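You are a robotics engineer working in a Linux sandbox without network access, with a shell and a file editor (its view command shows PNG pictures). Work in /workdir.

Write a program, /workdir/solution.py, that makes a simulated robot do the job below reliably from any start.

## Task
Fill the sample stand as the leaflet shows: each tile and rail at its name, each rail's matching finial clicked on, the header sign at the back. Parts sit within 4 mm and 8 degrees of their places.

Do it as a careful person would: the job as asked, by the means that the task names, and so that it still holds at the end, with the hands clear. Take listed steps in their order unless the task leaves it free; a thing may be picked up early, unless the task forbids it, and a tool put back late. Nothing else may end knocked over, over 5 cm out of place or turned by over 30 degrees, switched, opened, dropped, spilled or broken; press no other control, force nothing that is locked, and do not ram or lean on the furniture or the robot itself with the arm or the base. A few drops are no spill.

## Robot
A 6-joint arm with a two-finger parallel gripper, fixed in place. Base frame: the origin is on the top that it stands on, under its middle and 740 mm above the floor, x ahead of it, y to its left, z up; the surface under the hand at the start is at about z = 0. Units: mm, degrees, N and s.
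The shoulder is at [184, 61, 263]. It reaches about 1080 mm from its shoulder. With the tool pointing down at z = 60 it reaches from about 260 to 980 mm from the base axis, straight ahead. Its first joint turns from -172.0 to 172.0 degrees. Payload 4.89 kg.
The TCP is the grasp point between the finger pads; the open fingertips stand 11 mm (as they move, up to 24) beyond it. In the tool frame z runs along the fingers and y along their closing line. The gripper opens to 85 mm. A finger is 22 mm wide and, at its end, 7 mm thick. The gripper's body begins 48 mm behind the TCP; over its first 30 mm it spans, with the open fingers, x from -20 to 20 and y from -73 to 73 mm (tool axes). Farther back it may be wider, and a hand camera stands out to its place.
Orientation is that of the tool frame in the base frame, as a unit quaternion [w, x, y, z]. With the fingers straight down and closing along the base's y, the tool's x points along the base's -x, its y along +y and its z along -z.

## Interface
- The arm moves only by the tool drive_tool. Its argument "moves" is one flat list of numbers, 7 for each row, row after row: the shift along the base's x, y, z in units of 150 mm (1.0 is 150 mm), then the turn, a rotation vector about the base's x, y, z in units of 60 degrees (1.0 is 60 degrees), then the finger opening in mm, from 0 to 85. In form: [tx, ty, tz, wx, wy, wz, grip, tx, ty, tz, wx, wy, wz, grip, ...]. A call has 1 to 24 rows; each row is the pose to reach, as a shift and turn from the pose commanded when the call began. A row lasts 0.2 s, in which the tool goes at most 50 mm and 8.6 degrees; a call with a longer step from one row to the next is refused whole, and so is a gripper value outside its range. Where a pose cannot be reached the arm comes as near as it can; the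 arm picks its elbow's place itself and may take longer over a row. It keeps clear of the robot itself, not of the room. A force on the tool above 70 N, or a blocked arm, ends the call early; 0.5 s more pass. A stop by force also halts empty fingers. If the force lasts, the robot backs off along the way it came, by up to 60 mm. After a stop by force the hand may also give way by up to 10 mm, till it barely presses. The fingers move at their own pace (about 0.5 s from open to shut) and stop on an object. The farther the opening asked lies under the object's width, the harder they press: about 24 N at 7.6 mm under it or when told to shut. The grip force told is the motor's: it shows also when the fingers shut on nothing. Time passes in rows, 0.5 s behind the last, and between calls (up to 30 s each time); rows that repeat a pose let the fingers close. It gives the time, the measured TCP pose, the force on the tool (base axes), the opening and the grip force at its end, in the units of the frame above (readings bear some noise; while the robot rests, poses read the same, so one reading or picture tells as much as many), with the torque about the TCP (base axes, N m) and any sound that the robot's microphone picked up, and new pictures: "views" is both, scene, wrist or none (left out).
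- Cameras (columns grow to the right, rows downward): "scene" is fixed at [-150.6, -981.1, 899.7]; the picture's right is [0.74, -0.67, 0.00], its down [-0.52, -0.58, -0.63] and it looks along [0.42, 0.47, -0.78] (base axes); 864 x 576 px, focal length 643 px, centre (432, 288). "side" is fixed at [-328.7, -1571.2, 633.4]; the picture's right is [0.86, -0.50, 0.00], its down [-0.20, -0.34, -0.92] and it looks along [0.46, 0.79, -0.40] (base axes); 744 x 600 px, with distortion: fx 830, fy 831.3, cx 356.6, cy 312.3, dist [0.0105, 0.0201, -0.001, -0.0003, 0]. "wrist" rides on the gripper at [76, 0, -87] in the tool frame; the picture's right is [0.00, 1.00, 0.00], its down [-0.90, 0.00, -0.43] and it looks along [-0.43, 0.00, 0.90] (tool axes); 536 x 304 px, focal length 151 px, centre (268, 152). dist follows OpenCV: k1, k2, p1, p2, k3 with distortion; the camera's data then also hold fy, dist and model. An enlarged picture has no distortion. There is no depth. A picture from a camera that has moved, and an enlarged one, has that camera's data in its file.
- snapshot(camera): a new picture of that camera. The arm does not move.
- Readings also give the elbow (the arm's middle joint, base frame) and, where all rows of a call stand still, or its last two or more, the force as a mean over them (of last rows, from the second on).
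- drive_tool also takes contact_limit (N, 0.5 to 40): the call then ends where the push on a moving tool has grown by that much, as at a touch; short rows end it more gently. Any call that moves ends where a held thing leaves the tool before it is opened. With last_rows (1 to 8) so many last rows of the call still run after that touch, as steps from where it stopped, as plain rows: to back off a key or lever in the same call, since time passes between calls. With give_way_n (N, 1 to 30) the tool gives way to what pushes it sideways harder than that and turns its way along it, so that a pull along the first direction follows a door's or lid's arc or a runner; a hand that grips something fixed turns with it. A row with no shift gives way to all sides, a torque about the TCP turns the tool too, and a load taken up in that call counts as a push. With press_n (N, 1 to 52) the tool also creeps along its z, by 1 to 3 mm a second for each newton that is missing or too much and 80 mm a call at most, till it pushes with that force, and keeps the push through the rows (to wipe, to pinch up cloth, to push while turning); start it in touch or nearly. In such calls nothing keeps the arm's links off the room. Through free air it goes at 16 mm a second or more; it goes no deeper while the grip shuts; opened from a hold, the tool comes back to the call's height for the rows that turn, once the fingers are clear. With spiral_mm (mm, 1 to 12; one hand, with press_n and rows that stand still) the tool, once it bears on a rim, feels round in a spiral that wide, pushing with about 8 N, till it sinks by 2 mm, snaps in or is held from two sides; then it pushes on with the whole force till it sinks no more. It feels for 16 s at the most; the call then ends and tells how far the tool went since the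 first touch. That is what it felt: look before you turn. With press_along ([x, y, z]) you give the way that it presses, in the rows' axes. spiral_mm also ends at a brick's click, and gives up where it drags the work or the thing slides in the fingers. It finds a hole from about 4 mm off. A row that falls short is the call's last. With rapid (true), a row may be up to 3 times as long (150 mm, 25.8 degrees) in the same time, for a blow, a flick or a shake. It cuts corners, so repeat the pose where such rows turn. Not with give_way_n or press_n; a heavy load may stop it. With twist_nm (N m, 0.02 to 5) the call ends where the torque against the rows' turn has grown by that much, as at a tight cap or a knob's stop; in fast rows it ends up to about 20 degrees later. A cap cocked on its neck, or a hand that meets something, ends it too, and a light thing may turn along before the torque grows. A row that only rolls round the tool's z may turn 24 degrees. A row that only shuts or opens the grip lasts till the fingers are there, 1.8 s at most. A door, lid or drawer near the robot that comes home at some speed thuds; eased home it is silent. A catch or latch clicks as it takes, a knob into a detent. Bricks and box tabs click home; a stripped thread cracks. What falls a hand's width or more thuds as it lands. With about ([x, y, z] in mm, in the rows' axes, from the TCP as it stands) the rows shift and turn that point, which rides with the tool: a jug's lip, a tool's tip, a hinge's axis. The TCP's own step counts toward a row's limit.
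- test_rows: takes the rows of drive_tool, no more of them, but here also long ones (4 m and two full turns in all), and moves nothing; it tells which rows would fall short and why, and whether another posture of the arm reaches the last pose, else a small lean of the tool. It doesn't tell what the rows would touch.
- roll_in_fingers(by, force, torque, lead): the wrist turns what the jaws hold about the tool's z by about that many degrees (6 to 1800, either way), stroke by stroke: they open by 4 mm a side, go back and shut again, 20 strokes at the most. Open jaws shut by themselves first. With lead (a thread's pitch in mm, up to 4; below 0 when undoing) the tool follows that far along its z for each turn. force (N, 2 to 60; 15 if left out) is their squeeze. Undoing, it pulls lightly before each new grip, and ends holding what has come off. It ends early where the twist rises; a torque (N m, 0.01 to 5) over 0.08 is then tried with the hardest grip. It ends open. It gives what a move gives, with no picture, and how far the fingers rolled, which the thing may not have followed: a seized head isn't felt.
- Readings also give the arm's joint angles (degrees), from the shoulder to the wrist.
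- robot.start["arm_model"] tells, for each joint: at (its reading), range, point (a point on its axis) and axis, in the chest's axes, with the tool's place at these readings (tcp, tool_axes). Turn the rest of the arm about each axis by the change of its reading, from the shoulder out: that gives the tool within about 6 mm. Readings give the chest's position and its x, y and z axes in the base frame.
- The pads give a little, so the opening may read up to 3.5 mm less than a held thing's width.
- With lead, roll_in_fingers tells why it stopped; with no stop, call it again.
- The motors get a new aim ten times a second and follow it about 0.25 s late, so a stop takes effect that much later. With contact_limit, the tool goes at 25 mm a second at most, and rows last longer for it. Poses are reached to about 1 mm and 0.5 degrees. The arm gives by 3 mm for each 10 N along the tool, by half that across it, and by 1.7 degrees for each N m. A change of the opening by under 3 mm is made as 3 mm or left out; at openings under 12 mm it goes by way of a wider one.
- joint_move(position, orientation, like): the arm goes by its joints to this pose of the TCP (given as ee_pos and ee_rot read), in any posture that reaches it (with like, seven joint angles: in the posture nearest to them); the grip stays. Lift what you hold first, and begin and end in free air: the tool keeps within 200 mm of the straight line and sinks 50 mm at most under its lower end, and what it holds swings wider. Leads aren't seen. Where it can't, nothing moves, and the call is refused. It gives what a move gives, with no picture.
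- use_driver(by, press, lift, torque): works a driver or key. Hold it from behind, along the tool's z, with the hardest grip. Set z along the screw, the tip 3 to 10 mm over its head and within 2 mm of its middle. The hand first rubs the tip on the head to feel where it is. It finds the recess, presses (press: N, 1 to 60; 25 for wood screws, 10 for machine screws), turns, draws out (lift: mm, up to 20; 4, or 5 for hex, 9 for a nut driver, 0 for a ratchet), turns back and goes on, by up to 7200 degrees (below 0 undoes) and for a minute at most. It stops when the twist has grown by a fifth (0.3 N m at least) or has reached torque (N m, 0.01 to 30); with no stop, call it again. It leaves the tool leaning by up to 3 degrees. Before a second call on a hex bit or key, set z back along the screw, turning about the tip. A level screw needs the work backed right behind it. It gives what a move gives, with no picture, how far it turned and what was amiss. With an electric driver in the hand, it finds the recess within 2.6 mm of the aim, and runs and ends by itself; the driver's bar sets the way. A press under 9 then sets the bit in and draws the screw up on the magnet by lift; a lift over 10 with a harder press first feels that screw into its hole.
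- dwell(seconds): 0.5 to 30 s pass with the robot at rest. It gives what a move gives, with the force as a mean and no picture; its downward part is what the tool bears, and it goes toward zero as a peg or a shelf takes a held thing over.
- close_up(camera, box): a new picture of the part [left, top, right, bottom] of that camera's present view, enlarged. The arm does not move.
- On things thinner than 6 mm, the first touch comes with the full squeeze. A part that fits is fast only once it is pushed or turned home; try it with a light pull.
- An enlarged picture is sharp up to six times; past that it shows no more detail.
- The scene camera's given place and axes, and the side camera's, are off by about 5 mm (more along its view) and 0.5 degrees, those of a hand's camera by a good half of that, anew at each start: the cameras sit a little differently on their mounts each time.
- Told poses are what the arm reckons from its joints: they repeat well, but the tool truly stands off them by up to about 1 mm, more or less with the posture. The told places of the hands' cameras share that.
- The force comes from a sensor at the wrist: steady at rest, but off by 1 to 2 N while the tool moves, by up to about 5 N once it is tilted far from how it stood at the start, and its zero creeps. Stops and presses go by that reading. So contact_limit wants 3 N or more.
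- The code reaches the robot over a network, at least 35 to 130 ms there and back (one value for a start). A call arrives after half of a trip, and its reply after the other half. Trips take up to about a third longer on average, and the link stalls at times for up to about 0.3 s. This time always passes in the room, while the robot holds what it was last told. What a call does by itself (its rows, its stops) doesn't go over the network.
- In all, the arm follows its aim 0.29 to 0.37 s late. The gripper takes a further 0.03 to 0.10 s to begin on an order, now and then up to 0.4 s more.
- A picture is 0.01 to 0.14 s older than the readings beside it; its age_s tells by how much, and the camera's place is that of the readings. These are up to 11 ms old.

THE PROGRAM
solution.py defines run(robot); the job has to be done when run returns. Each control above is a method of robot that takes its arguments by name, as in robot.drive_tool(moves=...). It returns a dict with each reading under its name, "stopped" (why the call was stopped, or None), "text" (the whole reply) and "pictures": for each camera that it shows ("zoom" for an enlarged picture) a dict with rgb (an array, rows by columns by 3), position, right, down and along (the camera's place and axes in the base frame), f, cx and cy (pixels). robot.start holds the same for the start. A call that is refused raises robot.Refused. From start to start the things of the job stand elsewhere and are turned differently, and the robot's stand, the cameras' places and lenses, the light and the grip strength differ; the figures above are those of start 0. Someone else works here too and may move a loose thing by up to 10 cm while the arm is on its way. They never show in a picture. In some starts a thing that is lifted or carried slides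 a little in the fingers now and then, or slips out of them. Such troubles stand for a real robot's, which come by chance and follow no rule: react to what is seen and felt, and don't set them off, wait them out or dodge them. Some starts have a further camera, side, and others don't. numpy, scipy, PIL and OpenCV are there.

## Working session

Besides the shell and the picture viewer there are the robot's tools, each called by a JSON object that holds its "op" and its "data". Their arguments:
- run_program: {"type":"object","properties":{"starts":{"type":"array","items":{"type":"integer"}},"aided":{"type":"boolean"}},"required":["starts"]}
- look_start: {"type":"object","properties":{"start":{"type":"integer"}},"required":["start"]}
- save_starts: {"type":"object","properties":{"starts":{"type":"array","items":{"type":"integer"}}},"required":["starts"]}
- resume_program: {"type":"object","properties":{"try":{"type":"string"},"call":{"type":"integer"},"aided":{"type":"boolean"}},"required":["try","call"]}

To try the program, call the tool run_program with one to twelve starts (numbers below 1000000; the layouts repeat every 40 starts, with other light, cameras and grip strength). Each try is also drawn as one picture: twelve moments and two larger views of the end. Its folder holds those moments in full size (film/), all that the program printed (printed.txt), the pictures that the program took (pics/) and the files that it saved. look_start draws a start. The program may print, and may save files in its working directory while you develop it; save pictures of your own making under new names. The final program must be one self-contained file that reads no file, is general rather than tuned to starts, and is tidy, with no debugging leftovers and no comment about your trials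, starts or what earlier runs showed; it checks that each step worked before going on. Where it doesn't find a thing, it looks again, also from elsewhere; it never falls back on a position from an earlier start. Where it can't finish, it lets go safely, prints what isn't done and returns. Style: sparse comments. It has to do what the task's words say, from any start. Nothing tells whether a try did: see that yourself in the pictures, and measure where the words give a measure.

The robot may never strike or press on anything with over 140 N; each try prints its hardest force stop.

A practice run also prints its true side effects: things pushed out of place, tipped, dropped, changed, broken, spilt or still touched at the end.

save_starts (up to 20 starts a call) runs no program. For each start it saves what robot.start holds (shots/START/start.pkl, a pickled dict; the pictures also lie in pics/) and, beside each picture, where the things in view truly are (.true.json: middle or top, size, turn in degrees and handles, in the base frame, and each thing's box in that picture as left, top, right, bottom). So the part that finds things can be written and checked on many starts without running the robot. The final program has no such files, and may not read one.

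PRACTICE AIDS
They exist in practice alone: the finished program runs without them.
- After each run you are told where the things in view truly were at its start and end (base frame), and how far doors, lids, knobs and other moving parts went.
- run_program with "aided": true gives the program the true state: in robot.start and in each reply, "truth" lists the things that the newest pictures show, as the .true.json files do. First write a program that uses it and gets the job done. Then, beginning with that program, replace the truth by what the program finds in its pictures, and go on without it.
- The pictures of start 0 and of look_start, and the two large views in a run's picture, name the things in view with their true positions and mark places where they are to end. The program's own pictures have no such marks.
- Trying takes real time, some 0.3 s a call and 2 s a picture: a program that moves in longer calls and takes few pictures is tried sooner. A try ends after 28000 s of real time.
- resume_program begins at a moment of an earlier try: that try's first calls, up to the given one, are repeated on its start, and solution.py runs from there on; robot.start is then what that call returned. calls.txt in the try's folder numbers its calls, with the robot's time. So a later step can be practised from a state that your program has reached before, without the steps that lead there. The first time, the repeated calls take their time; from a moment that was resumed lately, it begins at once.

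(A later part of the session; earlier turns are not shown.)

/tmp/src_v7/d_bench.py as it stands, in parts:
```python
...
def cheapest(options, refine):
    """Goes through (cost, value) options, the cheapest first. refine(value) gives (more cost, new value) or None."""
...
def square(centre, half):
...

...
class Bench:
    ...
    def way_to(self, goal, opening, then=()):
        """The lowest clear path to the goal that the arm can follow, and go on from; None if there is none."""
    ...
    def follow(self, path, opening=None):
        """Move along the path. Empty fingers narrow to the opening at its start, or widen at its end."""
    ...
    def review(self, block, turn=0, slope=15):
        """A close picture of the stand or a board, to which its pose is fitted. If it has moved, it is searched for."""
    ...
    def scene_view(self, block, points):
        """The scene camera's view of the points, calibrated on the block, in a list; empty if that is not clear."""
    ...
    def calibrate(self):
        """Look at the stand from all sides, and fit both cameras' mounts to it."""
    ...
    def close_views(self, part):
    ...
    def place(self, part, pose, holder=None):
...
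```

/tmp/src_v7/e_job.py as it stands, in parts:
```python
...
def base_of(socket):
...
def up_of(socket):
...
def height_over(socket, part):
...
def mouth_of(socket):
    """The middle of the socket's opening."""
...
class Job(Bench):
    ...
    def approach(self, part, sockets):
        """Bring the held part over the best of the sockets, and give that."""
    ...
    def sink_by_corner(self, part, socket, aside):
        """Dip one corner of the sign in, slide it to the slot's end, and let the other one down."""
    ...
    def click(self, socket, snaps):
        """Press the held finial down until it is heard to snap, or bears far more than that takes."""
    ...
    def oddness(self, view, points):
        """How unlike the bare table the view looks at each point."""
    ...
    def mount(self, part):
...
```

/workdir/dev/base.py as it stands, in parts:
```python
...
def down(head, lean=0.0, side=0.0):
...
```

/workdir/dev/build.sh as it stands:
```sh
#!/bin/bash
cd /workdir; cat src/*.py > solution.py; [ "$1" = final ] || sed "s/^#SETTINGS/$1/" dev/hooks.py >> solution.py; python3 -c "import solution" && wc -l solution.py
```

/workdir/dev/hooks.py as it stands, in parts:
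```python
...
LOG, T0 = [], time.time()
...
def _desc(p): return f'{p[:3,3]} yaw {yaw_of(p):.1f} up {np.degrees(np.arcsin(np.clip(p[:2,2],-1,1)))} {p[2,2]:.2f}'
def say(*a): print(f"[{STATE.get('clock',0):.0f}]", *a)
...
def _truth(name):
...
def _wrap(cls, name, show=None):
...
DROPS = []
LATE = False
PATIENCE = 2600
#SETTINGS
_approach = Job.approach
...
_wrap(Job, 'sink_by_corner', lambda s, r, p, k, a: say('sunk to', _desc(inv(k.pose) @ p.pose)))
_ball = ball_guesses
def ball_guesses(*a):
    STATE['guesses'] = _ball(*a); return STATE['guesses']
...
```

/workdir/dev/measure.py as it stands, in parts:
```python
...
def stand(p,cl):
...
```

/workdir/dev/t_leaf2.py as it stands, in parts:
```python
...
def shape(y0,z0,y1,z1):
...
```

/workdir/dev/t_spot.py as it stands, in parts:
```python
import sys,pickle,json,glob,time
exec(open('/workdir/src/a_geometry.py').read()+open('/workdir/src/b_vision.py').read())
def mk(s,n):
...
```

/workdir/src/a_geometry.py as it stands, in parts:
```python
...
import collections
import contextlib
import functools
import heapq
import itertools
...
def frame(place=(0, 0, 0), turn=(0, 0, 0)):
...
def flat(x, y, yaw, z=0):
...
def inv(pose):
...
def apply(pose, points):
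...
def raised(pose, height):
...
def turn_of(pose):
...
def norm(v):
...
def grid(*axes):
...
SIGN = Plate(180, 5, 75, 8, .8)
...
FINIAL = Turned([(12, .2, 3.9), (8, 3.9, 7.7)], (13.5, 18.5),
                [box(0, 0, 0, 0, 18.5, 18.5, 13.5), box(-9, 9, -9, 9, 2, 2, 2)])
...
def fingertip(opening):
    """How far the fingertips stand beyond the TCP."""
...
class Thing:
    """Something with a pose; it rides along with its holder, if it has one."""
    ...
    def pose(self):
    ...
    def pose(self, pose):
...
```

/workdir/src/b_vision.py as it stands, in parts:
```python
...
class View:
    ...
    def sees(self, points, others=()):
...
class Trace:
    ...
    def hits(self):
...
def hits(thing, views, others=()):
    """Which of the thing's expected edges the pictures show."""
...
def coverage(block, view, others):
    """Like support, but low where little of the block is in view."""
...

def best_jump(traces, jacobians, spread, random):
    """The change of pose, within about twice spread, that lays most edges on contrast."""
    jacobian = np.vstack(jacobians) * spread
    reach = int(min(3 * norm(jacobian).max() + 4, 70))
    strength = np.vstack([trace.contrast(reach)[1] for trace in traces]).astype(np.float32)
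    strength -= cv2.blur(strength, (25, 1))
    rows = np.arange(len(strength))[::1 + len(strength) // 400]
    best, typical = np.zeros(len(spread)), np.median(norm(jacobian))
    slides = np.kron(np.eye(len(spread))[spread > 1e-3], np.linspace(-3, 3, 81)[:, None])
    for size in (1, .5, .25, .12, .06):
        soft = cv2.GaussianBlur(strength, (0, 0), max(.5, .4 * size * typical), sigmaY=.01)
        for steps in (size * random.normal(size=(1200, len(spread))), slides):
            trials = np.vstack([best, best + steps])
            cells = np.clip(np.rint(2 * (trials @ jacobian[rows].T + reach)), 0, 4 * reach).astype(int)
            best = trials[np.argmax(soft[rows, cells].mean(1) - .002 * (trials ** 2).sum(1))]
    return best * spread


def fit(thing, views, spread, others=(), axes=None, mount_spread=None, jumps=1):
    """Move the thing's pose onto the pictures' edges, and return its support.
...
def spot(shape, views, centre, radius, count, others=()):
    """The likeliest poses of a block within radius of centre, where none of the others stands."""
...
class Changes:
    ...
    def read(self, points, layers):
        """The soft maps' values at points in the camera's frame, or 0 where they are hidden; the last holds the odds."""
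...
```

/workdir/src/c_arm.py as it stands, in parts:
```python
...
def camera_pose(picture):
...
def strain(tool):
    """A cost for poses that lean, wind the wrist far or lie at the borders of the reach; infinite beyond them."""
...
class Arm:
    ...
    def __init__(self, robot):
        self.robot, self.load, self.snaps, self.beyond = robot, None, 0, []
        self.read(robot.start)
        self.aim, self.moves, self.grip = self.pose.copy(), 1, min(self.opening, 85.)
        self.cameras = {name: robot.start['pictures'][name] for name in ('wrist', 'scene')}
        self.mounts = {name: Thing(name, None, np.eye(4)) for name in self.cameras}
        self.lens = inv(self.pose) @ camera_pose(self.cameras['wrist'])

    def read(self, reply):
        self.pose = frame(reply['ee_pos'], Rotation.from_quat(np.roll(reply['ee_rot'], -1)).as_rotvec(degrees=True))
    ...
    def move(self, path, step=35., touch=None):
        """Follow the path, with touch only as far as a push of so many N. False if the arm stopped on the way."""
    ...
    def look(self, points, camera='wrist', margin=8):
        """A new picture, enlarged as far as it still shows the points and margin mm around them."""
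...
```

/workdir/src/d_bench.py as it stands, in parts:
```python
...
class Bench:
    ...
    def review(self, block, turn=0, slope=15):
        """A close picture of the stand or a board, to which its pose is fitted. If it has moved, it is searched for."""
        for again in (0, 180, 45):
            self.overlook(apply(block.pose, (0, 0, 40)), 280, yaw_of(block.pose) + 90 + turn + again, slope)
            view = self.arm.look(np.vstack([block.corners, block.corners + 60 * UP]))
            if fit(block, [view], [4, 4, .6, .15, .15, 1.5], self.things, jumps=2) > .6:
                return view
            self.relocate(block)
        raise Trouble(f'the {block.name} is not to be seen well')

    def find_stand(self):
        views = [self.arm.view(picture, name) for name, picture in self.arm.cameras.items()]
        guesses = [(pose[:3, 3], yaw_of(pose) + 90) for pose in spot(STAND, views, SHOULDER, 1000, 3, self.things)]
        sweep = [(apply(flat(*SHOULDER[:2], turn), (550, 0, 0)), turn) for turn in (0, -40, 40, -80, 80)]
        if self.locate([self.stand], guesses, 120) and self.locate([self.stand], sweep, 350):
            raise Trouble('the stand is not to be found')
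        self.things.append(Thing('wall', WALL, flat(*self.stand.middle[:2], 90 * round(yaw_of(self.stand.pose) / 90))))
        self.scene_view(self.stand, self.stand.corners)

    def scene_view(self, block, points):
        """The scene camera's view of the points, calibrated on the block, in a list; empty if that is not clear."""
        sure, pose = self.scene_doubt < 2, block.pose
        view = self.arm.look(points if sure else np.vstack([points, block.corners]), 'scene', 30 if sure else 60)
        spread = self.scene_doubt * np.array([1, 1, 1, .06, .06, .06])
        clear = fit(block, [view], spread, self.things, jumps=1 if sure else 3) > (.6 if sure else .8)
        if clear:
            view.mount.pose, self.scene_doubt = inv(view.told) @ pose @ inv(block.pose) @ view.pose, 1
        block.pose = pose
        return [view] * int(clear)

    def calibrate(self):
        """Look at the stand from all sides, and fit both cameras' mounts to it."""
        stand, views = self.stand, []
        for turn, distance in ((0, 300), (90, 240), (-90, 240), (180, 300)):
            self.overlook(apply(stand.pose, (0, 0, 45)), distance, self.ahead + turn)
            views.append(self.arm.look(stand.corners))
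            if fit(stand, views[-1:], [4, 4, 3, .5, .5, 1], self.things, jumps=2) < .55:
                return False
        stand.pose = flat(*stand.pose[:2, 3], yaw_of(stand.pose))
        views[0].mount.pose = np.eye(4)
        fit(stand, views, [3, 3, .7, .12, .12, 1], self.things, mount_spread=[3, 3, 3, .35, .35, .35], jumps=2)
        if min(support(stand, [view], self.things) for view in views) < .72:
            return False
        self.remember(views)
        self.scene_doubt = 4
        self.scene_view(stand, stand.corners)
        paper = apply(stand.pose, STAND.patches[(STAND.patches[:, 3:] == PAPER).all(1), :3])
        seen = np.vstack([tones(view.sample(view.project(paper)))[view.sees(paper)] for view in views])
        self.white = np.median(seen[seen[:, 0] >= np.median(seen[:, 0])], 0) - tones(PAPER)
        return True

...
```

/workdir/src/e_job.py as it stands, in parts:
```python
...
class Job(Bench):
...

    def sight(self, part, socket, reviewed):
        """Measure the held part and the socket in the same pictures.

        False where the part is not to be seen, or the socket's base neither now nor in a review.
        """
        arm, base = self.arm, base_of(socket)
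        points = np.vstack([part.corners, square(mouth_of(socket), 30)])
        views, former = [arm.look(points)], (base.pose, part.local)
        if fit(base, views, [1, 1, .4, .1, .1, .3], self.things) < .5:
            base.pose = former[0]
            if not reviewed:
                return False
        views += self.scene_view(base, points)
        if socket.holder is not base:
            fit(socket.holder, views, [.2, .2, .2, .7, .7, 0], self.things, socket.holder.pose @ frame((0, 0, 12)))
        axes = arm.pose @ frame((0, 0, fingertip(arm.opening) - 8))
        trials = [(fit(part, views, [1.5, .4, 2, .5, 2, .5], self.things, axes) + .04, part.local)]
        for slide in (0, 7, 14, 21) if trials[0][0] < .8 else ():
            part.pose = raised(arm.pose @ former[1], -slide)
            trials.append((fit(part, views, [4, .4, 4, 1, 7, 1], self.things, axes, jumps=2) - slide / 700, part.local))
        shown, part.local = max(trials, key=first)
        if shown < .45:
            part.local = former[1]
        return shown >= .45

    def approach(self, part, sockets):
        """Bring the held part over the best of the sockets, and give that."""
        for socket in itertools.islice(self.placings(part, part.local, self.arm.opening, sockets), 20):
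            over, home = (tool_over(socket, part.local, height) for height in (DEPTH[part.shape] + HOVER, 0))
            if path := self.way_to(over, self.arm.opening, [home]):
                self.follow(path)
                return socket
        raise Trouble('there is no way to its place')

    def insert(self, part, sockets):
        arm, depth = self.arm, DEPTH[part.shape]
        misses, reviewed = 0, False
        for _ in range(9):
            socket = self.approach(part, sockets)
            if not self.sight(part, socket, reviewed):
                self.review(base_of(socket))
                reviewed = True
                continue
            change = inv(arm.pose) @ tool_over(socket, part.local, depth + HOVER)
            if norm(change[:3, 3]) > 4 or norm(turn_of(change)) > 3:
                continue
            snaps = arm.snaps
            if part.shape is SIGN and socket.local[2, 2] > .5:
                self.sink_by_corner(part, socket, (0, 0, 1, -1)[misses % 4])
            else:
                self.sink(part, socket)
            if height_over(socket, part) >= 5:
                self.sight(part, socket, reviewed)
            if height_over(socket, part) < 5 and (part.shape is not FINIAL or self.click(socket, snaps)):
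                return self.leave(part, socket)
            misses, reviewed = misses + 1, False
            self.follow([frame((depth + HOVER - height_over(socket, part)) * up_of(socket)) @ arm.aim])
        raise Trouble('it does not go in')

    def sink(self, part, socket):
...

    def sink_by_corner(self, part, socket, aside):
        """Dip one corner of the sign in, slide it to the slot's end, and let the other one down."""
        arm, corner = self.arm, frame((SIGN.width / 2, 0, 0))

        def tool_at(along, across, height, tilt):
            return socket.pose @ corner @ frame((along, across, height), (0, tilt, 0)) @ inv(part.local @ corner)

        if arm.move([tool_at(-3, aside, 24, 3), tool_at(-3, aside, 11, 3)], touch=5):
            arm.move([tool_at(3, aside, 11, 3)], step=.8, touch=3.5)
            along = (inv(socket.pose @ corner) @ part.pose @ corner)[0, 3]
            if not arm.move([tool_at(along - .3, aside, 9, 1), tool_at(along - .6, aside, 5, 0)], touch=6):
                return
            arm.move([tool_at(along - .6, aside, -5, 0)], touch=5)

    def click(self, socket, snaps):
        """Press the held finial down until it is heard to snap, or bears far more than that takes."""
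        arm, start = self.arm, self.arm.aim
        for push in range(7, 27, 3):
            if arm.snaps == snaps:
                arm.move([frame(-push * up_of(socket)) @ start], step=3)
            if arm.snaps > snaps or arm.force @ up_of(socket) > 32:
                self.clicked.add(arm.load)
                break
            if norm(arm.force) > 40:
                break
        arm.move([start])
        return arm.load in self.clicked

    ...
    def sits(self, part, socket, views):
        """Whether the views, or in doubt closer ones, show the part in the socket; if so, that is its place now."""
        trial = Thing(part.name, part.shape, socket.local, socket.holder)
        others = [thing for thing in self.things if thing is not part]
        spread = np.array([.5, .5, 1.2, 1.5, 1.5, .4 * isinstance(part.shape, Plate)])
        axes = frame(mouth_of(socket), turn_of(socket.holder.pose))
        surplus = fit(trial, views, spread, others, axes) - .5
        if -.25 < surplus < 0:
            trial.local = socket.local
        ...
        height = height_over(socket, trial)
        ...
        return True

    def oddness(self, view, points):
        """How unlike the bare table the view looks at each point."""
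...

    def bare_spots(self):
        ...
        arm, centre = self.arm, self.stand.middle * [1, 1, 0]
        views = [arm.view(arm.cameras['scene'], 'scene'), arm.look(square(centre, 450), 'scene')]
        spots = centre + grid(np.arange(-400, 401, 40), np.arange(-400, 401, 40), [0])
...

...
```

```bash
cd /workdir; python3 - <<'E'
def sub(f,old,new):
    s=open(f).read(); assert s.count(old)==1,(f,s.count(old),old[:60]); open(f,'w').write(s.replace(old,new))
A,B,C,D,J=['src/'+n for n in ('a_geometry.py','b_vision.py','c_arm.py','d_bench.py','e_job.py')]
sub(A,'import contextlib\n','import contextlib\nimport copy\n')
sub(B,'''def best_jump(''','''def transparency(thing, views, others):
    """How much of its holder's edges the views show where the thing ought to hide them."""
    bare, covered = (hits(thing.holder, views, others + extra) for extra in ([], [thing]))
    return (bare.sum() - covered.sum()) / (len(bare) - len(covered) + 6)


def best_jump(''')
sub(C,'''        self.lens = inv(self.pose) @ camera_pose(self.cameras['wrist'])
''','''        self.lens = inv(self.pose) @ camera_pose(self.cameras['wrist'])
        self.first_views = {name: self.view(picture, name) for name, picture in self.cameras.items()}
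''')
sub(D,'''            if fit(block, [view], [4, 4, .6, .15, .15, 1.5], self.things, jumps=2) > .6:
                return view
''','''            trials = [(fit(block, [view], [4, 4, .6, .15, .15, 1.5], self.things, jumps=2) + .05, block.pose)]
            if trials[0][0] < .9:
                trials.append((fit(block, [view], [12, 12, .3, .1, .1, 2], self.things, jumps=3), block.pose))
            shown, block.pose = max(trials, key=first)
            if shown > .62:
                return view
''')
sub(D,'''        views = [self.arm.view(picture, name) for name, picture in self.arm.cameras.items()]
        guesses''','''        views = list(self.arm.first_views.values())
        guesses''')
sub(D,'''        self.scene_view(self.stand, self.stand.corners)

''','''        self.review(self.stand)
        self.scene_view(self.stand, self.stand.corners)

''')
s=open(D).read(); old=s[s.index("        sure, pose = self.scene_doubt < 2"):s.index("    def calibrate(")]
sub(D,old,'''        sure, pose, trials = self.scene_doubt < 2, block.pose, []
        view = self.arm.look(points if sure else np.vstack([points, block.corners]), 'scene', 30 if sure else 60)
        spread = self.scene_doubt * np.array([1, 1, 1, .06, .06, .06])
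        for block.pose in [pose] + ([] if sure else spot(block.shape, [view], pose[:3, 3], 48, 1)):
            shown = fit(block, [view], spread, self.things, jumps=1 if sure else 3)
            trials.append((shown - .6 if sure else coverage(block, view, self.things) - .8, block.pose))
        (surplus, seen), block.pose = max(trials, key=first), pose
        if surplus <= 0:
            return []
        view.mount.pose, self.scene_doubt = inv(view.told) @ pose @ inv(seen) @ view.pose, 1
        return [view]

''')
s=open(J).read(); old=s[s.index("    def sight(self"):s.index("    def approach(")]
sub(J,old,'''    def exposure(self, tool):
        """How much of the held part the scene camera can see with the hand at this pose."""
        part, view = self.arm.load, copy.copy(self.arm.first_views['scene'])
        view.tool, view.opening = tool, self.arm.opening
        others = [thing for thing in self.things if thing is not part]
        return view.sees(apply(tool @ part.local, part.shape.hull), others).mean()

    def gauge(self, part, views):
        """Fit the held part's place in the fingers to the views; False where they do not show it.

        The hand camera sees a plate edge-on, so without the scene camera its place is only nudged.
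        """
        arm, former = self.arm, part.local
        free = not isinstance(part.shape, Plate) or (len(views) > 1 and self.exposure(arm.pose) > .25)
        axes = arm.pose @ frame((0, 0, fingertip(arm.opening) - 8))
        spread = [1.5, .4, 2, .5, 2, .5] if free else [.3, .4, .3, .5, .3, .5]
        trials = [(fit(part, views, spread, self.things, axes, jumps=int(free)) + .04, part.local)]
        for slide in (0, 7, 14, 21) if free and trials[0][0] < .8 else ():
            part.pose = raised(arm.pose @ former, -slide)
            trials.append((fit(part, views, [4, .4, 4, 1, 7, 1], self.things, axes, jumps=2) - slide / 700, part.local))
        shown, local = max(trials, key=first)
        part.local = local if shown >= .45 else former
        return shown >= .45

    def show(self, part):
        """Where the arm hides the held part from the scene camera, carry it aside and measure it there."""
        arm = self.arm
        if part.shape is FINIAL or self.exposure(arm.pose) > .25:
            return
        tools = [frame(step) @ arm.aim for step in grid(range(-300, 301, 50), range(-300, 301, 50), [0, 70, 140])]
        options = [(norm((tool - arm.aim)[:3, 3]) + strain(tool), tool) for tool in tools]
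        for _, tool in itertools.islice(cheapest(options, lambda tool: self.exposure(tool) > .5 and (0, tool)), 30):
            if path := self.way_to(tool, arm.opening):
                self.follow(path)
                scene = self.scene_view(self.stand, np.vstack([part.corners, self.stand.corners]))
                self.gauge(part, [arm.look(part.corners)] + scene)
                return

    def sight(self, part, socket, reviewed):
        """Measure the held part and the socket in the same pictures.

        False where the part is not to be seen, or the socket's base neither now nor in a review.
        """
        base, points = base_of(socket), np.vstack([part.corners, square(mouth_of(socket), 30)])
        views, former = [self.arm.look(points)], base.pose
        if fit(base, views, [1, 1, .4, .1, .1, .3], self.things) < .5:
            base.pose = former
            if not reviewed:
                return False
        views += self.scene_view(base, points)
        if socket.holder is not base:
            fit(socket.holder, views, [.2, .2, .2, .7, .7, 0], self.things, socket.holder.pose @ frame((0, 0, 12)))
        return self.gauge(part, views)

''')
sub(J,'''            if not self.sight(part, socket, reviewed):
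                self.review(base_of(socket))
''','''            if misses == 2 and not reviewed or not self.sight(part, socket, reviewed):
                self.show(part)
                self.review(base_of(socket))
''')
sub(J,'''            if part.shape is SIGN and socket.local[2, 2] > .5:
''','''            if isinstance(part.shape, Plate) and socket.local[2, 2] > .5:
''')
sub(J,'''* up_of(socket)) @ arm.aim])
        raise''','''* up_of(socket)) @ arm.aim])
            self.show(part)
        raise''')
s=open(J).read(); old=s[s.index("    def sink_by_corner(self"):s.index("    def click(")]
sub(J,old,'''    def sink_by_corner(self, part, socket, aside):
        """Dip one corner of a plate in, slide it to the slot's end, and let the other one down."""
        arm, tilt = self.arm, 540 / part.shape.width
        bulk = apply(inv(part.local), (15, 0, -150))  # the hand tilts away from the side that it leans to
        corner = flat(0, 0, 180 * (bulk[0] > 0)) @ frame((part.shape.width / 2, 0, 0))

        def tool_at(along, height, share):
            return socket.pose @ corner @ frame((along, aside, height), (0, share * tilt, 0)) @ inv(part.local @ corner)

        if arm.move([tool_at(-4, 24, 1), tool_at(-4, 11, 1)], touch=5):
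            arm.move([tool_at(3, 11, 1)], step=.8, touch=3.5)
            along = (inv(socket.pose @ corner) @ part.pose @ corner)[0, 3] + 5 * np.radians(tilt)
            if arm.move([tool_at(along - .7, 9, .3), tool_at(along - .8, 5, 0)], touch=6):
                arm.move([tool_at(along - .8, -5, 0)], touch=5)

''')
s=open(J).read(); old=s[s.index("        trial = Thing(part.name, part.shape, socket.local, socket.holder)\n"):s.index("    def oddness(")]
sub(J,old,'''        others, plate = [thing for thing in self.things if thing is not part], isinstance(part.shape, Plate)
        axes = frame(mouth_of(socket), turn_of(socket.holder.pose))
        for slack, least in ((.5, .5 + .15 * plate), (1, .45)):
            trial = Thing(part.name, part.shape, socket.local, socket.holder)
            views = views or self.close_views(trial)
            shown = fit(trial, views, [slack, slack, 1.2, 1.5, 1.5, .4 * plate], others, axes)
            height = height_over(socket, trial)
            if shown < .25 or shown > least and height > 3.5:
                break
            if shown > max(least, transparency(trial, views, others) + .2):
                self.place(part, raised(trial.local, -height), trial.holder)
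                return True
            views = None
        return False

''')
sub(J,'''        views = [arm.view(arm.cameras['scene'], 'scene'), arm.look''','''        views = [arm.first_views['scene'], arm.look''')
E
grep -n "_view = Arm.view" -A6 dev/hooks.py | head -10
```

```text
27:_view = Arm.view
28-def view(self, picture, camera):
29-    v = _view(self, picture, camera); v.index = len(LOG)
30-    job = STATE.get('job')
31-    LOG.append(dict(picture={k: picture[k] for k in ('f', 'cx', 'cy')}, jpg=cv2.imencode('.png', np.asarray(picture['rgb']))[1], told=v.told, mount=v.mount.pose, tool=v.tool, opening=v.opening, camera=camera, fits=[], who=sys._getframe(2).f_code.co_name,
32-        things=[(t.name, _shape(t.shape), t.pose) for t in job.things] if job else [], clock=STATE.get('clock'), truth=STATE.get('truth')))
33-    return v
```

```bash
cd /workdir; python3 - <<'E'
s=open('dev/hooks.py').read()
s=s.replace("LATE = False\n","LATE = False\nERR = None\n")
s=s.replace("_ball = ball_guesses\n",'''_sbc = Job.sink_by_corner
def sink_by_corner(self, part, socket, aside):
    if not ERR or part.shape is SIGN: return _sbc(self, part, socket, aside)
    e = np.random.default_rng(len(LOG) + int(abs(self.stand.pose[0, 3]) * 100)).uniform(-1, 1, 3) * ERR
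    d = frame((e[0], 0, e[1]), (0, e[2], 0)); say('ERR', e)
    part.local = part.local @ d
    _sbc(self, part, socket, aside)
    part.local = part.local @ inv(d)
Job.sink_by_corner = sink_by_corner
_wrap(Job, 'show', lambda s, r, p: say('show', p.name, s.arm.pose[:3, 3], round(s.exposure(s.arm.pose), 2), _desc(p.pose), _truth(p.name)))
_ball = ball_guesses
''')
open('dev/hooks.py','w').write(s)
E
dev/build.sh "ERR = (3.5, 2.5, 3)"
```

```text
2099 solution.py
```

{"op": "run_program", "data": {"starts": [81,84,92,93], "aided": true}}

```text
start 81: the program ran to its end; ended at 969 s after 560 calls; force stops 0; side effects: none; picture: runs/027_start81/film.png
truly, at the start (base frame, mm): sample stand middle [520.0, -300.0, 45.0], turned -180.0 degrees; blue enamel tile middle [777.0, -305.0, 47.0], turned 180.0 degrees; red enamel tile middle [873.0, -365.0, 47.0], turned 180.0 degrees; cream enamel tile middle [777.0, -245.0, 47.0], turned 180.0 degrees; green enamel tile middle [873.0, -245.0, 47.0], turned 180.0 degrees; black enamel tile middle [777.0, -365.0, 47.0], turned 180.0 degrees; yellow enamel tile middle [873.0, -305.0, 47.0], turned 180.0 degrees; header sign middle [825.0, -420.0, 49.0], turned 180.0 degrees; brass rail sample middle [230.0, -370.0, 56.0], turned -180.0 degrees; copper rail sample middle [175.0, -370.0, 56.0], turned -180.0 degrees; nickel rail sample middle [285.0, -370.0, 56.0], turned -180.0 degrees; brass finial middle [190.0, -174.0, 16.0], turned -1.0 degrees; copper finial middle [322.0, -175.0, 16.0], turned -79.0 degrees; nickel finial middle [234.0, -231.0, 25.0], turned 24.0 degrees
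truly, at the end (base frame, mm): sample stand middle [520.0, -300.0, 45.0], turned 180.0 degrees; blue enamel tile middle [645.0, -249.0, 46.0], turned 180.0 degrees; red enamel tile middle [576.0, -249.0, 46.0], turned -180.0 degrees; cream enamel tile middle [505.0, -249.0, 46.0], turned -180.0 degrees; green enamel tile middle [645.0, -304.0, 70.0], turned 0.0 degrees; black enamel tile middle [575.0, -304.0, 70.0], turned -180.0 degrees; yellow enamel tile middle [505.0, -304.0, 70.0], turned -180.0 degrees; header sign middle [575.0, -360.0, 112.0], turned -180.0 degrees; brass rail sample middle [405.0, -246.0, 55.0], turned -179.0 degrees; copper rail sample middle [405.0, -300.0, 55.0], turned 180.0 degrees; nickel rail sample middle [405.0, -354.0, 55.0], turned 179.0 degrees; brass finial middle [405.0, -246.0, 106.0], turned -24.0 degrees; copper finial middle [405.0, -300.0, 106.0], turned -64.0 degrees; nickel finial middle [405.0, -354.0, 106.0], turned 46.0 degrees; tile board middle [825.0, -320.0, 14.0], turned -180.0 degrees; rail board middle [230.0, -320.0, 15.0], turned 180.0 degrees
green tile: it slipped out of the fingers
copper finial: it is not where it was
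The stand is filled.
[969] END real 727 cpu 216

start 84: the program ran to its end; ended at 632 s after 391 calls; force stops 0; side effects: none; picture: runs/027_start84/film.png
truly, at the start (base frame, mm): sample stand middle [516.0, -320.0, 45.0], turned -177.0 degrees; blue enamel tile middle [777.0, -305.0, 47.0], turned 180.0 degrees; red enamel tile middle [873.0, -365.0, 47.0], turned 180.0 degrees; cream enamel tile middle [777.0, -245.0, 47.0], turned 180.0 degrees; green enamel tile middle [873.0, -245.0, 47.0], turned 180.0 degrees; black enamel tile middle [777.0, -365.0, 47.0], turned 180.0 degrees; yellow enamel tile middle [873.0, -305.0, 47.0], turned 180.0 degrees; header sign middle [825.0, -420.0, 49.0], turned 180.0 degrees; brass rail sample middle [230.0, -370.0, 56.0], turned -180.0 degrees; copper rail sample middle [175.0, -370.0, 56.0], turned -180.0 degrees; nickel rail sample middle [285.0, -370.0, 56.0], turned -180.0 degrees; brass finial middle [46.0, -319.0, 16.0], turned -7.0 degrees; copper finial middle [344.0, -169.0, 16.0], turned -118.0 degrees; nickel finial middle [224.0, -253.0, 25.0], turned -84.0 degrees; stand leaflet middle [232.0, -559.0, 133.0], turned -176.0 degrees; rail board middle [230.0, -320.0, 15.0], turned 180.0 degrees
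truly, at the end (base frame, mm): sample stand middle [516.0, -320.0, 45.0], turned -177.0 degrees; blue enamel tile middle [638.0, -264.0, 46.0], turned -177.0 degrees; red enamel tile middle [568.0, -267.0, 46.0], turned -177.0 degrees; cream enamel tile middle [499.0, -270.0, 46.0], turned -177.0 degrees; green enamel tile middle [641.0, -319.0, 70.0], turned -177.0 degrees; black enamel tile middle [571.0, -322.0, 70.0], turned -177.0 degrees; yellow enamel tile middle [501.0, -325.0, 70.0], turned -177.0 degrees; header sign middle [574.0, -378.0, 112.0], turned -177.0 degrees; brass rail sample middle [399.0, -272.0, 55.0], turned -178.0 degrees; copper rail sample middle [401.0, -326.0, 55.0], turned -177.0 degrees; nickel rail sample middle [404.0, -380.0, 55.0], turned -177.0 degrees; brass finial middle [399.0, -272.0, 106.0], turned 118.0 degrees; copper finial middle [401.0, -326.0, 106.0], turned -115.0 degrees; nickel finial middle [404.0, -380.0, 106.0], turned -56.0 degrees; tile board middle [825.0, -320.0, 14.0], turned -180.0 degrees; rail board middle [230.0, -320.0, 15.0], turned 180.0 degrees
The stand is filled.
[632] END real 499 cpu 127

start 92: the program ran to its end; ended at 617 s after 382 calls; force stops 0; side effects: none; picture: runs/027_start92/film.png
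truly, at the start (base frame, mm): sample stand middle [314.0, -479.0, 45.0], turned -92.0 degrees; blue enamel tile middle [305.0, -223.0, 47.0], turned -90.0 degrees; red enamel tile middle [365.0, -127.0, 47.0], turned -90.0 degrees; cream enamel tile middle [245.0, -223.0, 47.0], turned -90.0 degrees; green enamel tile middle [245.0, -127.0, 47.0], turned -90.0 degrees; black enamel tile middle [365.0, -223.0, 47.0], turned -90.0 degrees; yellow enamel tile middle [305.0, -127.0, 47.0], turned -90.0 degrees; header sign middle [420.0, -175.0, 49.0], turned -90.0 degrees; brass rail sample middle [370.0, -770.0, 56.0], turned -90.0 degrees; copper rail sample middle [370.0, -825.0, 56.0], turned -90.0 degrees; nickel rail sample middle [370.0, -715.0, 56.0], turned -90.0 degrees; brass finial middle [300.0, -848.0, 25.0], turned 95.0 degrees; copper finial middle [111.0, -701.0, 16.0], turned 60.0 degrees; nickel finial middle [275.0, -770.0, 25.0], turned 90.0 degrees; tile board middle [320.0, -175.0, 14.0], turned -90.0 degrees
truly, at the end (base frame, mm): sample stand middle [314.0, -479.0, 45.0], turned -92.0 degrees; blue enamel tile middle [267.0, -353.0, 46.0], turned -92.0 degrees; red enamel tile middle [265.0, -423.0, 46.0], turned -91.0 degrees; cream enamel tile middle [263.0, -492.0, 46.0], turned -92.0 degrees; green enamel tile middle [322.0, -354.0, 70.0], turned -91.0 degrees; black enamel tile middle [320.0, -424.0, 70.0], turned -91.0 degrees; yellow enamel tile middle [317.0, -494.0, 70.0], turned -92.0 degrees; header sign middle [376.0, -426.0, 112.0], turned -92.0 degrees; brass rail sample middle [257.0, -592.0, 55.0], turned -92.0 degrees; copper rail sample middle [310.0, -594.0, 55.0], turned -92.0 degrees; nickel rail sample middle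 [364.0, -596.0, 55.0], turned -92.0 degrees; brass finial middle [257.0, -592.0, 106.0], turned 76.0 degrees; copper finial middle [310.0, -594.0, 106.0], turned 74.0 degrees; nickel finial middle [364.0, -596.0, 106.0], turned 100.0 degrees; tile board middle [320.0, -175.0, 14.0], turned -90.0 degrees; rail board middle [320.0, -770.0, 15.0], turned -90.0 degrees
The stand is filled.
[617] END real 486 cpu 122

start 93: the program ran to its end; ended at 717 s after 449 calls; force stops 0; side effects: none; picture: runs/027_start93/film.png
truly, at the start (base frame, mm): sample stand middle [529.0, -312.0, 45.0], turned -178.0 degrees; blue enamel tile middle [777.0, -305.0, 47.0], turned 180.0 degrees; red enamel tile middle [873.0, -365.0, 47.0], turned 180.0 degrees; cream enamel tile middle [777.0, -245.0, 47.0], turned 180.0 degrees; green enamel tile middle [873.0, -245.0, 47.0], turned 180.0 degrees; black enamel tile middle [777.0, -365.0, 47.0], turned 180.0 degrees; yellow enamel tile middle [873.0, -305.0, 47.0], turned 180.0 degrees; header sign middle [825.0, -420.0, 49.0], turned 180.0 degrees; brass rail sample middle [230.0, -388.0, 56.0], turned -179.0 degrees; copper rail sample middle [175.0, -389.0, 56.0], turned -179.0 degrees; nickel rail sample middle [285.0, -386.0, 56.0], turned -179.0 degrees; brass finial middle [175.0, -186.0, 16.0], turned 171.0 degrees; copper finial middle [283.0, -291.0, 25.0], turned 1.0 degrees; nickel finial middle [310.0, -120.0, 16.0], turned -85.0 degrees
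truly, at the end (base frame, mm): sample stand middle [529.0, -312.0, 45.0], turned -178.0 degrees; blue enamel tile middle [652.0, -257.0, 46.0], turned -178.0 degrees; red enamel tile middle [582.0, -260.0, 46.0], turned -178.0 degrees; cream enamel tile middle [512.0, -262.0, 46.0], turned -178.0 degrees; green enamel tile middle [654.0, -311.0, 70.0], turned -178.0 degrees; black enamel tile middle [585.0, -315.0, 70.0], turned -178.0 degrees; yellow enamel tile middle [514.0, -317.0, 70.0], turned -178.0 degrees; header sign middle [587.0, -370.0, 112.0], turned -178.0 degrees; brass rail sample middle [412.0, -263.0, 55.0], turned 170.0 degrees; copper rail sample middle [414.0, -317.0, 55.0], turned -178.0 degrees; nickel rail sample middle [416.0, -371.0, 55.0], turned -177.0 degrees; brass finial middle [412.0, -263.0, 106.0], turned 137.0 degrees; copper finial middle [414.0, -317.0, 106.0], turned 19.0 degrees; nickel finial middle [416.0, -371.0, 106.0], turned -102.0 degrees; tile board middle [825.0, -320.0, 14.0], turned -180.0 degrees; rail board middle [229.0, -338.0, 15.0], turned -179.0 degrees
brass rail: it slid to the fingertips
The stand is filled.
[716] END real 555 cpu 141
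```

```bash
cd /workdir; for s in 81 84 92 93; do echo == $s; grep -E "ERR|sunk to \[|\] show |sits .* tile" runs/027_start$s/trace.txt | grep -v "fit " | sed 's/  */ /g; s/TRUE.*tilt/tilt/' | cut -c1-100 | paste -sd' ' | sed 's/\[[0-9]*\] ERR/\nERR/g; s/ yaw [-0-9.]*//g; s/ 1.00//g; s/\[[0-9]*\] //g' | cut -c1-230; done; grep -E "fit (scene_view|review)" runs/027_start81/trace.txt | head -12 | cut -c1-100; grep -E "fit (scene_view|review)" runs/027_start84/trace.txt | head -8 | cut -c1-100
```

```text
== 81
sunk to [-0.46 0.48 4.58] up [ 0.13 -0.22] 
ERR [ 3.14 -0.57 1.08] sunk to [ 2.79 -0.05 -0.13] up [-0.05 0.03] sits yellow tile stand True [0.04 0. 0. ] up [-0.24 0.22] tilt 0 
ERR [-2.37 1.4 -0.63] sunk to [-2.88 -0.07 1.52] up [ 0.11 -0.07] sits black tile stand True [ 0.01 -0.07 0. ] up [-0.46 -0.16] tilt 0 sits green tile tile board False tilt 120 
ERR [3.26 1.36 2.24] sunk to [ 3.6 0.41 -4.56] up [-0.14 -0.09] sits green tile stand True [-0.26 0.06 0.01] up [-0.27 -1.27] tilt 0 
ERR [ 2.78 -0.26 1.7 ] sunk to [ 2.52 0.27 -0.03] up [0.36 0.18] sits cream tile stand True [0.04 0.01 0. ] up [0.09 0.26] tilt 0 
ERR [ 2.29 -0.57 -2.53] sunk to [ 3.49 -0.1 16.86] up [-10.05 0.19] 0.98 show red tile [ 583.5 -249.8 128.2] 0.0 [ 573.83 -249.95 53.65] up [ 7.48 -0.05] 0. 
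ERR [ 1.59 -2.01 -0.19] sunk to [0.5 0.15 3.01] up [0.38 0.07] sits red tile stand True [0.03 0.33 0. ] up [-0.53 -0.23] tilt 0 
ERR [-3.4 -0.85 1.9 ] sunk to [-4.53 -0.02 11.69] up [-2.07 -0.03] show blue tile [952.2 -49.5 127.7] 0.62 [946.58 -49.65 51.71] up [4.52 0.09] ti 
ERR [-0.42 1.03 -2.38] sunk to [-0.97 0.47 1.87] up [0.18 0.01] sits blue tile stand True [0.06 0.32 0. ] up [-0.64 0.19] tilt 0 sits blue tile stand True [0.08 0.04 0. ] up [-0.57 0.72] tilt 0 sits red tile stand True [-0.08 -0.3
== 84
sunk to [-0.06 0.66 -0.03] up [ 0.26 -0.03] 
ERR [ 1.38 -0.18 -0.78] sunk to [ 1.52 -0.06 0.34] up [-0.02 0.36] sits yellow tile stand True [ 0.05 -0.03 0. ] up [0.15 0.11] tilt 0 
ERR [ 0.53 -1.53 0.69] sunk to [ 0.88 0.32 -0.14] up [ 0.08 -0.08] sits black tile stand True [0.05 0.27 0. ] up [0.15 0.41] tilt 0 
ERR [ 0.21 0.79 -0.43] sunk to [0.05 0.17 1.69] up [0.09 0.25] sits green tile stand True [0.12 0.38 0. ] up [-0.71 0.19] tilt 0 
ERR [ 2.37 -2.42 2.46] sunk to [ 2.57 0.3 -0.86] up [ 0.28 -0.35] sits cream tile stand True [ 0.09 -0.03 0. ] up [-0.06 -0.03] tilt 0 
ERR [-3.48 0.08 -0.57] sunk to [-3.36 0.42 -0.25] up [-0.18 0.05] sits red tile stand True [ 0.06 -0.08 0. ] up [0.31 0.17] tilt 0 
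ERR [-0.32 -0.91 0.57] sunk to [-0.35 0.17 -0.26] up [ 0.13 -0.21] sits blue tile stand True [ 0.12 -0.16 0. ] up [-0.52 0.23] tilt 0 sits blue tile stand True [0.08 0.01 0. ] up [0.03 0.63] tilt 0 sits red tile stand True [ 0.08 
== 92
sunk to [-1.14 0.77 0.3 ] up [-0.02 -0.14] 
ERR [-0.66 2.42 1.25] sunk to [-0.85 -0.4 3.7 ] up [-0.22 -0.11] sits yellow tile stand True [-0.04 -0.04 0. ] up [-0.12 -0.01] tilt 0 
ERR [ 2.42 -0.07 -0.62] sunk to [ 1.83 -0.01 0.87] up [-0.1 0.04] sits black tile stand True [-0.04 -0.09 0. ] up [0.75 0.14] tilt 0 
ERR [-3.12 -1.9 -2.06] sunk to [-3.57 -0.2 0.11] up [0.06 0.09] sits green tile stand True [ 0.2 -0.01 0. ] up [-0.69 0.04] tilt 0 
ERR [-3.26 1.01 0.25] sunk to [-3.57 0.34 1.54] up [-0.06 -0.4 ] sits cream tile stand True [-0.03 0.04 0. ] up [-0.62 0.03] tilt 0 
ERR [ 0.81 -1.5 2.66] sunk to [1.28 0.27 0.31] up [-0.21 -0.19] sits red tile stand True [-0.08 -0.05 0. ] up [0.12 0.12] tilt 0 
ERR [-0.05 1.67 0.75] sunk to [0.39 0.07 2.29] up [-0.33 -0.03] sits blue tile stand True [-0.02 -0.33 0. ] up [ 0.25 -0.04] tilt 0 sits blue tile stand True [-0.14 -0.08 0. ] up [0.45 0.12] tilt 0 sits red tile stand True [ 0. -0
== 93
sunk to [-0.27 -0.13 0.35] up [ 0.23 -0.09] 
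ERR [-0.61 0.07 2.01] sunk to [ 3.67 0.29 20.01] up [-9.8 -0.07] 0.99 show yellow tile [ 527.3 -316.2 156.4] 0.73 [ 510.64 -317.61 77.83] up [11.62 0.89] 
ERR [-0.63 -0.62 2.2 ] sunk to [-0.32 0.2 0.6 ] up [0.26 0.16] sits yellow tile stand True [ 0.07 -0.09 0. ] up [0.16 0.25] tilt 0 
ERR [ 3.09 0.14 -0.39] sunk to [2.42 0.05 0.54] up [ 0.44 -0.07] sits black tile stand True [0.1 0.37 0. ] up [-0.29 0.42] tilt 0 
ERR [-0.63 -0.62 2.2 ] sunk to [-0.06 -0.43 0.63] up [-0.05 0.3 ] sits green tile stand True [ 0.01 -0.03 0. ] up [-0.07 0.09] tilt 0 
ERR [-2.02 0.6 -2.01] sunk to [-2.15 0.28 2.14] up [-0.01 0.12] sits cream tile stand True [ 0.04 -0.01 0. ] up [0.33 0.15] tilt 0 
ERR [-1.44 -2.47 -1.86] sunk to [-1.54 0.14 -1.49] up [-0.05 -0.13] sits red tile stand True [0.1 0.08 0. ] up [-0.05 0.29] tilt 0 
ERR [2.82 2.29 0.98] sunk to [3.29 0.1 2.93] up [-0.04 -0.18] sits blue tile stand True [ 0.11 -0.02 0. ] up [-0.32 0.28] tilt 0 sits blue tile stand True [0.16 0.15 0. ] up [-0.26 0.4 ] tilt 0 sits red tile stand True [-0.03 -0.1
[29]  fit review stand v[5] 0.99 d[ 0.15 -0.36  1.39] [ 0.07 -0.01 -0.02]
[29]  fit scene_view stand v[6] 0.95 d[-5.96  1.88 -6.  ] [-0.17  0.05 -0.25]
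[29]  fit scene_view stand v[6] 0.18 d[-0.59 -7.3  -0.48] [ 0.03  0.02 -0.06]
[113]  fit scene_view stand v[22] 0.94 d[-5.17  0.9  -0.59] [-0.07 -0.04 -0.14]
[113]  fit scene_view stand v[22] 0.26 d[ 5.93  1.18 -2.65] [-0.    0.03  0.01]
[124]  fit review tile board v[23] 0.96 d[-0.35  0.86 -0.31] [-0.02  0.01 -0.  ]
[130]  fit review rail board v[24] 0.88 d[ 6.69  0.33 -1.06] [ 0.   -0.02  0.29]
[150]  fit scene_view stand v[27] 0.96 d[-6.65  1.88 -3.34] [-0.14 -0.04 -0.15]
[150]  fit scene_view stand v[27] 0.33 d[-5.86 -0.58  2.95] [ 0.02 -0.03  0.03]
[168]  fit review stand v[28] 0.95 d[-0.16 -0.63  0.89] [-0.01 -0.05 -0.01]
[188]  fit scene_view stand v[31] 0.90 d[-4.62  0.02  1.26] [-0.04 -0.03 -0.11]
[188]  fit scene_view stand v[31] 0.90 d[-8.73 -3.82  1.6 ] [-0.01 -0.05 -0.07]
[30]  fit review stand v[5] 0.65 d[-4.87 -0.69 -1.78] [ 0.05 -0.08  0.56]
[30]  fit review stand v[5] 0.99 d[-19.49   0.09  -0.34] [-0.   -0.07 -0.02]
[30]  fit scene_view stand v[6] 0.99 d[24.15  0.36 10.11] [ 0.03 -0.6  -0.52]
[30]  fit scene_view stand v[6] 0.82 d[-5.69 -4.22  6.15] [ 0.42  0.58 -2.75]
[85]  fit scene_view stand v[16] 0.99 d[ 1.03 -2.06 -2.21] [ 0.03 -0.19  0.13]
[85]  fit scene_view stand v[16] 0.27 d[ 0.78 -5.1  -1.56] [ 0.05 -0.09  0.17]
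[97]  fit review tile board v[17] 0.97 d[-0.21  3.19 -0.37] [-0.03  0.01 -0.13]
[102]  fit review rail board v[18] 0.72 d[ 4.46  4.42 -0.27] [0.05 0.01 0.1 ]
```

```bash
cd /workdir; grep -B6 -A5 "sunk to .*20.01" runs/027_start93/trace.txt | sed 's/  */ /g' | cut -c1-170; echo; grep -B3 -A9 "sunk to .*16.86" runs/027_start81/trace.txt | sed 's/  */ /g' | cut -c1-170;  echo; grep -B6 -A14 "sunk to .*11.69" runs/027_start81/trace.txt | sed 's/  */ /g' | cut -c1-190
```

```text
[195] fit sight stand v[32] 0.91 d[ 0.25 0.01 -0.16] [0.02 0.01 0.01]
[195] fit scene_view stand v[33] 0.98 d[-0.2 0.03 0.1 ] [-0.02 0.01 0. ]
[195] fit gauge yellow tile v[32, 33] 0.88 d[ 0.14 -0.02 -0.21] [-0.04 -0.13 -0.03]
[195] sight yellow tile True over seat [-0.31 0.28 42.94] yaw -0.1 up [-0.19 -0.11] 1.00 lean [-0.19 0.38 0. ] roll -51
[195] ERR [-0.61 0.07 2.01]
[198] stop: stopped in row 10: the force on the tool changed by as much [ 527.3 -316.4 132.5] F [ 1.4 0.9 -2. ] o 8.1
[198] sunk to [ 3.67 0.29 20.01] yaw -0.2 up [-9.8 -0.07] 0.99
[198] fit sight stand v[34] 0.85 d[ 0.04 -0.08 -0. ] [-0. 0.01 -0.01]
[198] fit scene_view stand v[35] 0.97 d[-0.09 0.02 0.06] [-0.01 -0.01 0.02]
[198] fit gauge yellow tile v[34, 35] 0.94 d[-0.3 0.03 0.18] [0.06 0.16 0.11]
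[198] sight yellow tile True over seat [ 3.94 0.43 20.2 ] yaw -0.1 up [-11.7 -0.14] 0.98 lean [-0.8 12.04 0. ] roll -46
[200] show yellow tile [ 527.3 -316.2 156.4] 0.73 [ 510.64 -317.61 77.83] yaw -177.5 up [11.62 0.89] 0.98 TRUE [518.0, -317.0, 113.0] yaw -178.0 tilt 12

[508] sight red tile True over seat [-0.03 -0.06 43.18] yaw -0.0 up [ 0.03 -0.23] 1.00 lean [-0.17 0.04 0. ] roll -39
[508] ERR [ 2.29 -0.57 -2.53]
[511] stop: stopped in row 8: the force on the tool changed by as much a [ 584.1 -249.8 101.8] F [ 1.1 -0.2 0.5] o 8.1
[511] sunk to [ 3.49 -0.1 16.86] yaw -0.1 up [-10.05 0.19] 0.98
[511] fit sight stand v[66] 0.79 d[ 0.03 -0.28 -0.1 ] [ 0. 0.03 -0.07]
[511] fit scene_view stand v[67] 0.87 d[-0.18 -0.45 -0.13] [ 0. -0. 0.]
[511] fit gauge red tile v[66, 67] 0.66 d[-0.15 -0.17 -0.02] [-0.2 0.05 0.16]
[511] sight red tile True over seat [ 0.99 0.14 17.15] yaw 0.3 up [-7.47 0.24] 0.99 lean [ 0.34 7.57 -0. ] roll -37
[512] show red tile [ 583.5 -249.8 128.2] 0.0 [ 573.83 -249.95 53.65] yaw -179.7 up [ 7.48 -0.05] 0.99 TRUE [577.0, -249.0, 84.0] yaw -180.0 tilt 7
[518] fit sight stand v[68] 0.86 d[-0.12 0.14 -0.01] [-0. -0. 0.1]
[518] fit scene_view stand v[69] 0.00 d[-0. 0. 0.] [-0. -0. 0.]
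[518] fit gauge red tile v[68] 0.69 d[-0.13 0.1 0.09] [ 0.08 0.05 -0.14]
[518] sight red tile True over seat [-0.58 -0.58 42.63] yaw 0.0 up [0.04 0.05] 1.00 lean [ 0.04 0.09 -0. ] roll -39

[544] fit sight stand v[74] 0.84 d[ 0.17 0.04 -0.13] [-0. -0.02 -0.02]
[544] fit scene_view stand v[75] 0.00 d[-0.25 -0. 0.41] [0.03 0. 0. ]
[544] fit gauge blue tile v[74] 0.73 d[ 0.14 0.46 -0.01] [ 0.22 -0.05 -0.17]
[544] sight blue tile True over seat [ 0.08 0.32 42.99] yaw -0.1 up [-0.09 -0.29] 1.00 lean [-0.2 -0.02 0. ] roll -35
[544] ERR [-3.4 -0.85 1.9 ]
[552] stop: stopped in row 6: the force on the tool changed by as much a [ 651.9 -249.4 97.8] F [ 0.4 -0.7 -1.4] o 8.1
[552] sunk to [-4.53 -0.02 11.69] yaw -0.2 up [-2.07 -0.03] 1.00
[552] fit sight stand v[76] 0.76 d[ 0.09 0.19 -0.02] [0. 0. 0.02]
[552] fit scene_view stand v[77] 0.78 d[-0.16 -0.12 0.22] [-0. 0. -0.]
[552] fit gauge blue tile v[76, 77] 0.76 d[-0.02 0.12 -0.01] [0.04 0.02 0.12]
[552] sight blue tile True over seat [-1.37 -0.05 12.77] yaw -0.0 up [-3.92 -0.08] 1.00 lean [ 0. 3.9 -0. ] roll -34
[561] fit scene_view stand v[78] 0.96 d[0.04 0.15 0.24] [-0. 0.03 0.07]
[561] fit gauge blue tile v[79, 78] 0.88 d[ 1.28 -0.42 -0.98] [-0.16 -1.31 -0.17]
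[561] show blue tile [952.2 -49.5 127.7] 0.62 [946.58 -49.65 51.71] yaw 180.0 up [4.52 0.09] 1.00 TRUE [948.0, -49.0, 89.0] yaw -180.0 tilt 3
[567] fit sight stand v[80] 0.83 d[-0.27 0.01 0.07] [-0.01 0.01 0.01]
[567] fit scene_view stand v[81] 0.00 d[-0.11 -0.3 -0.2 ] [ 0.01 -0.01 0. ]
[567] fit gauge blue tile v[80] 0.71 d[ 0.11 -0.01 0.02] [-0.15 -0.07 0.05]
[567] sight blue tile True over seat [-0.03 1.04 43.03] yaw 0.1 up [-0.14 -0.17] 1.00 lean [-0.18 -1.33 0. ] roll -36
[567] ERR [-0.42 1.03 -2.38]
[573] stop: stopped in row 9: the force on the tool changed by as much a [ 655.5 -249. 100.1] F [-1. -0.5 -0.5] o 8.1
[576] stop: stopped in row 4: the force on the tool changed by as much a [ 642.4 -250.1 87. ] F [1.1 0.7 0.6] o 8.1
```

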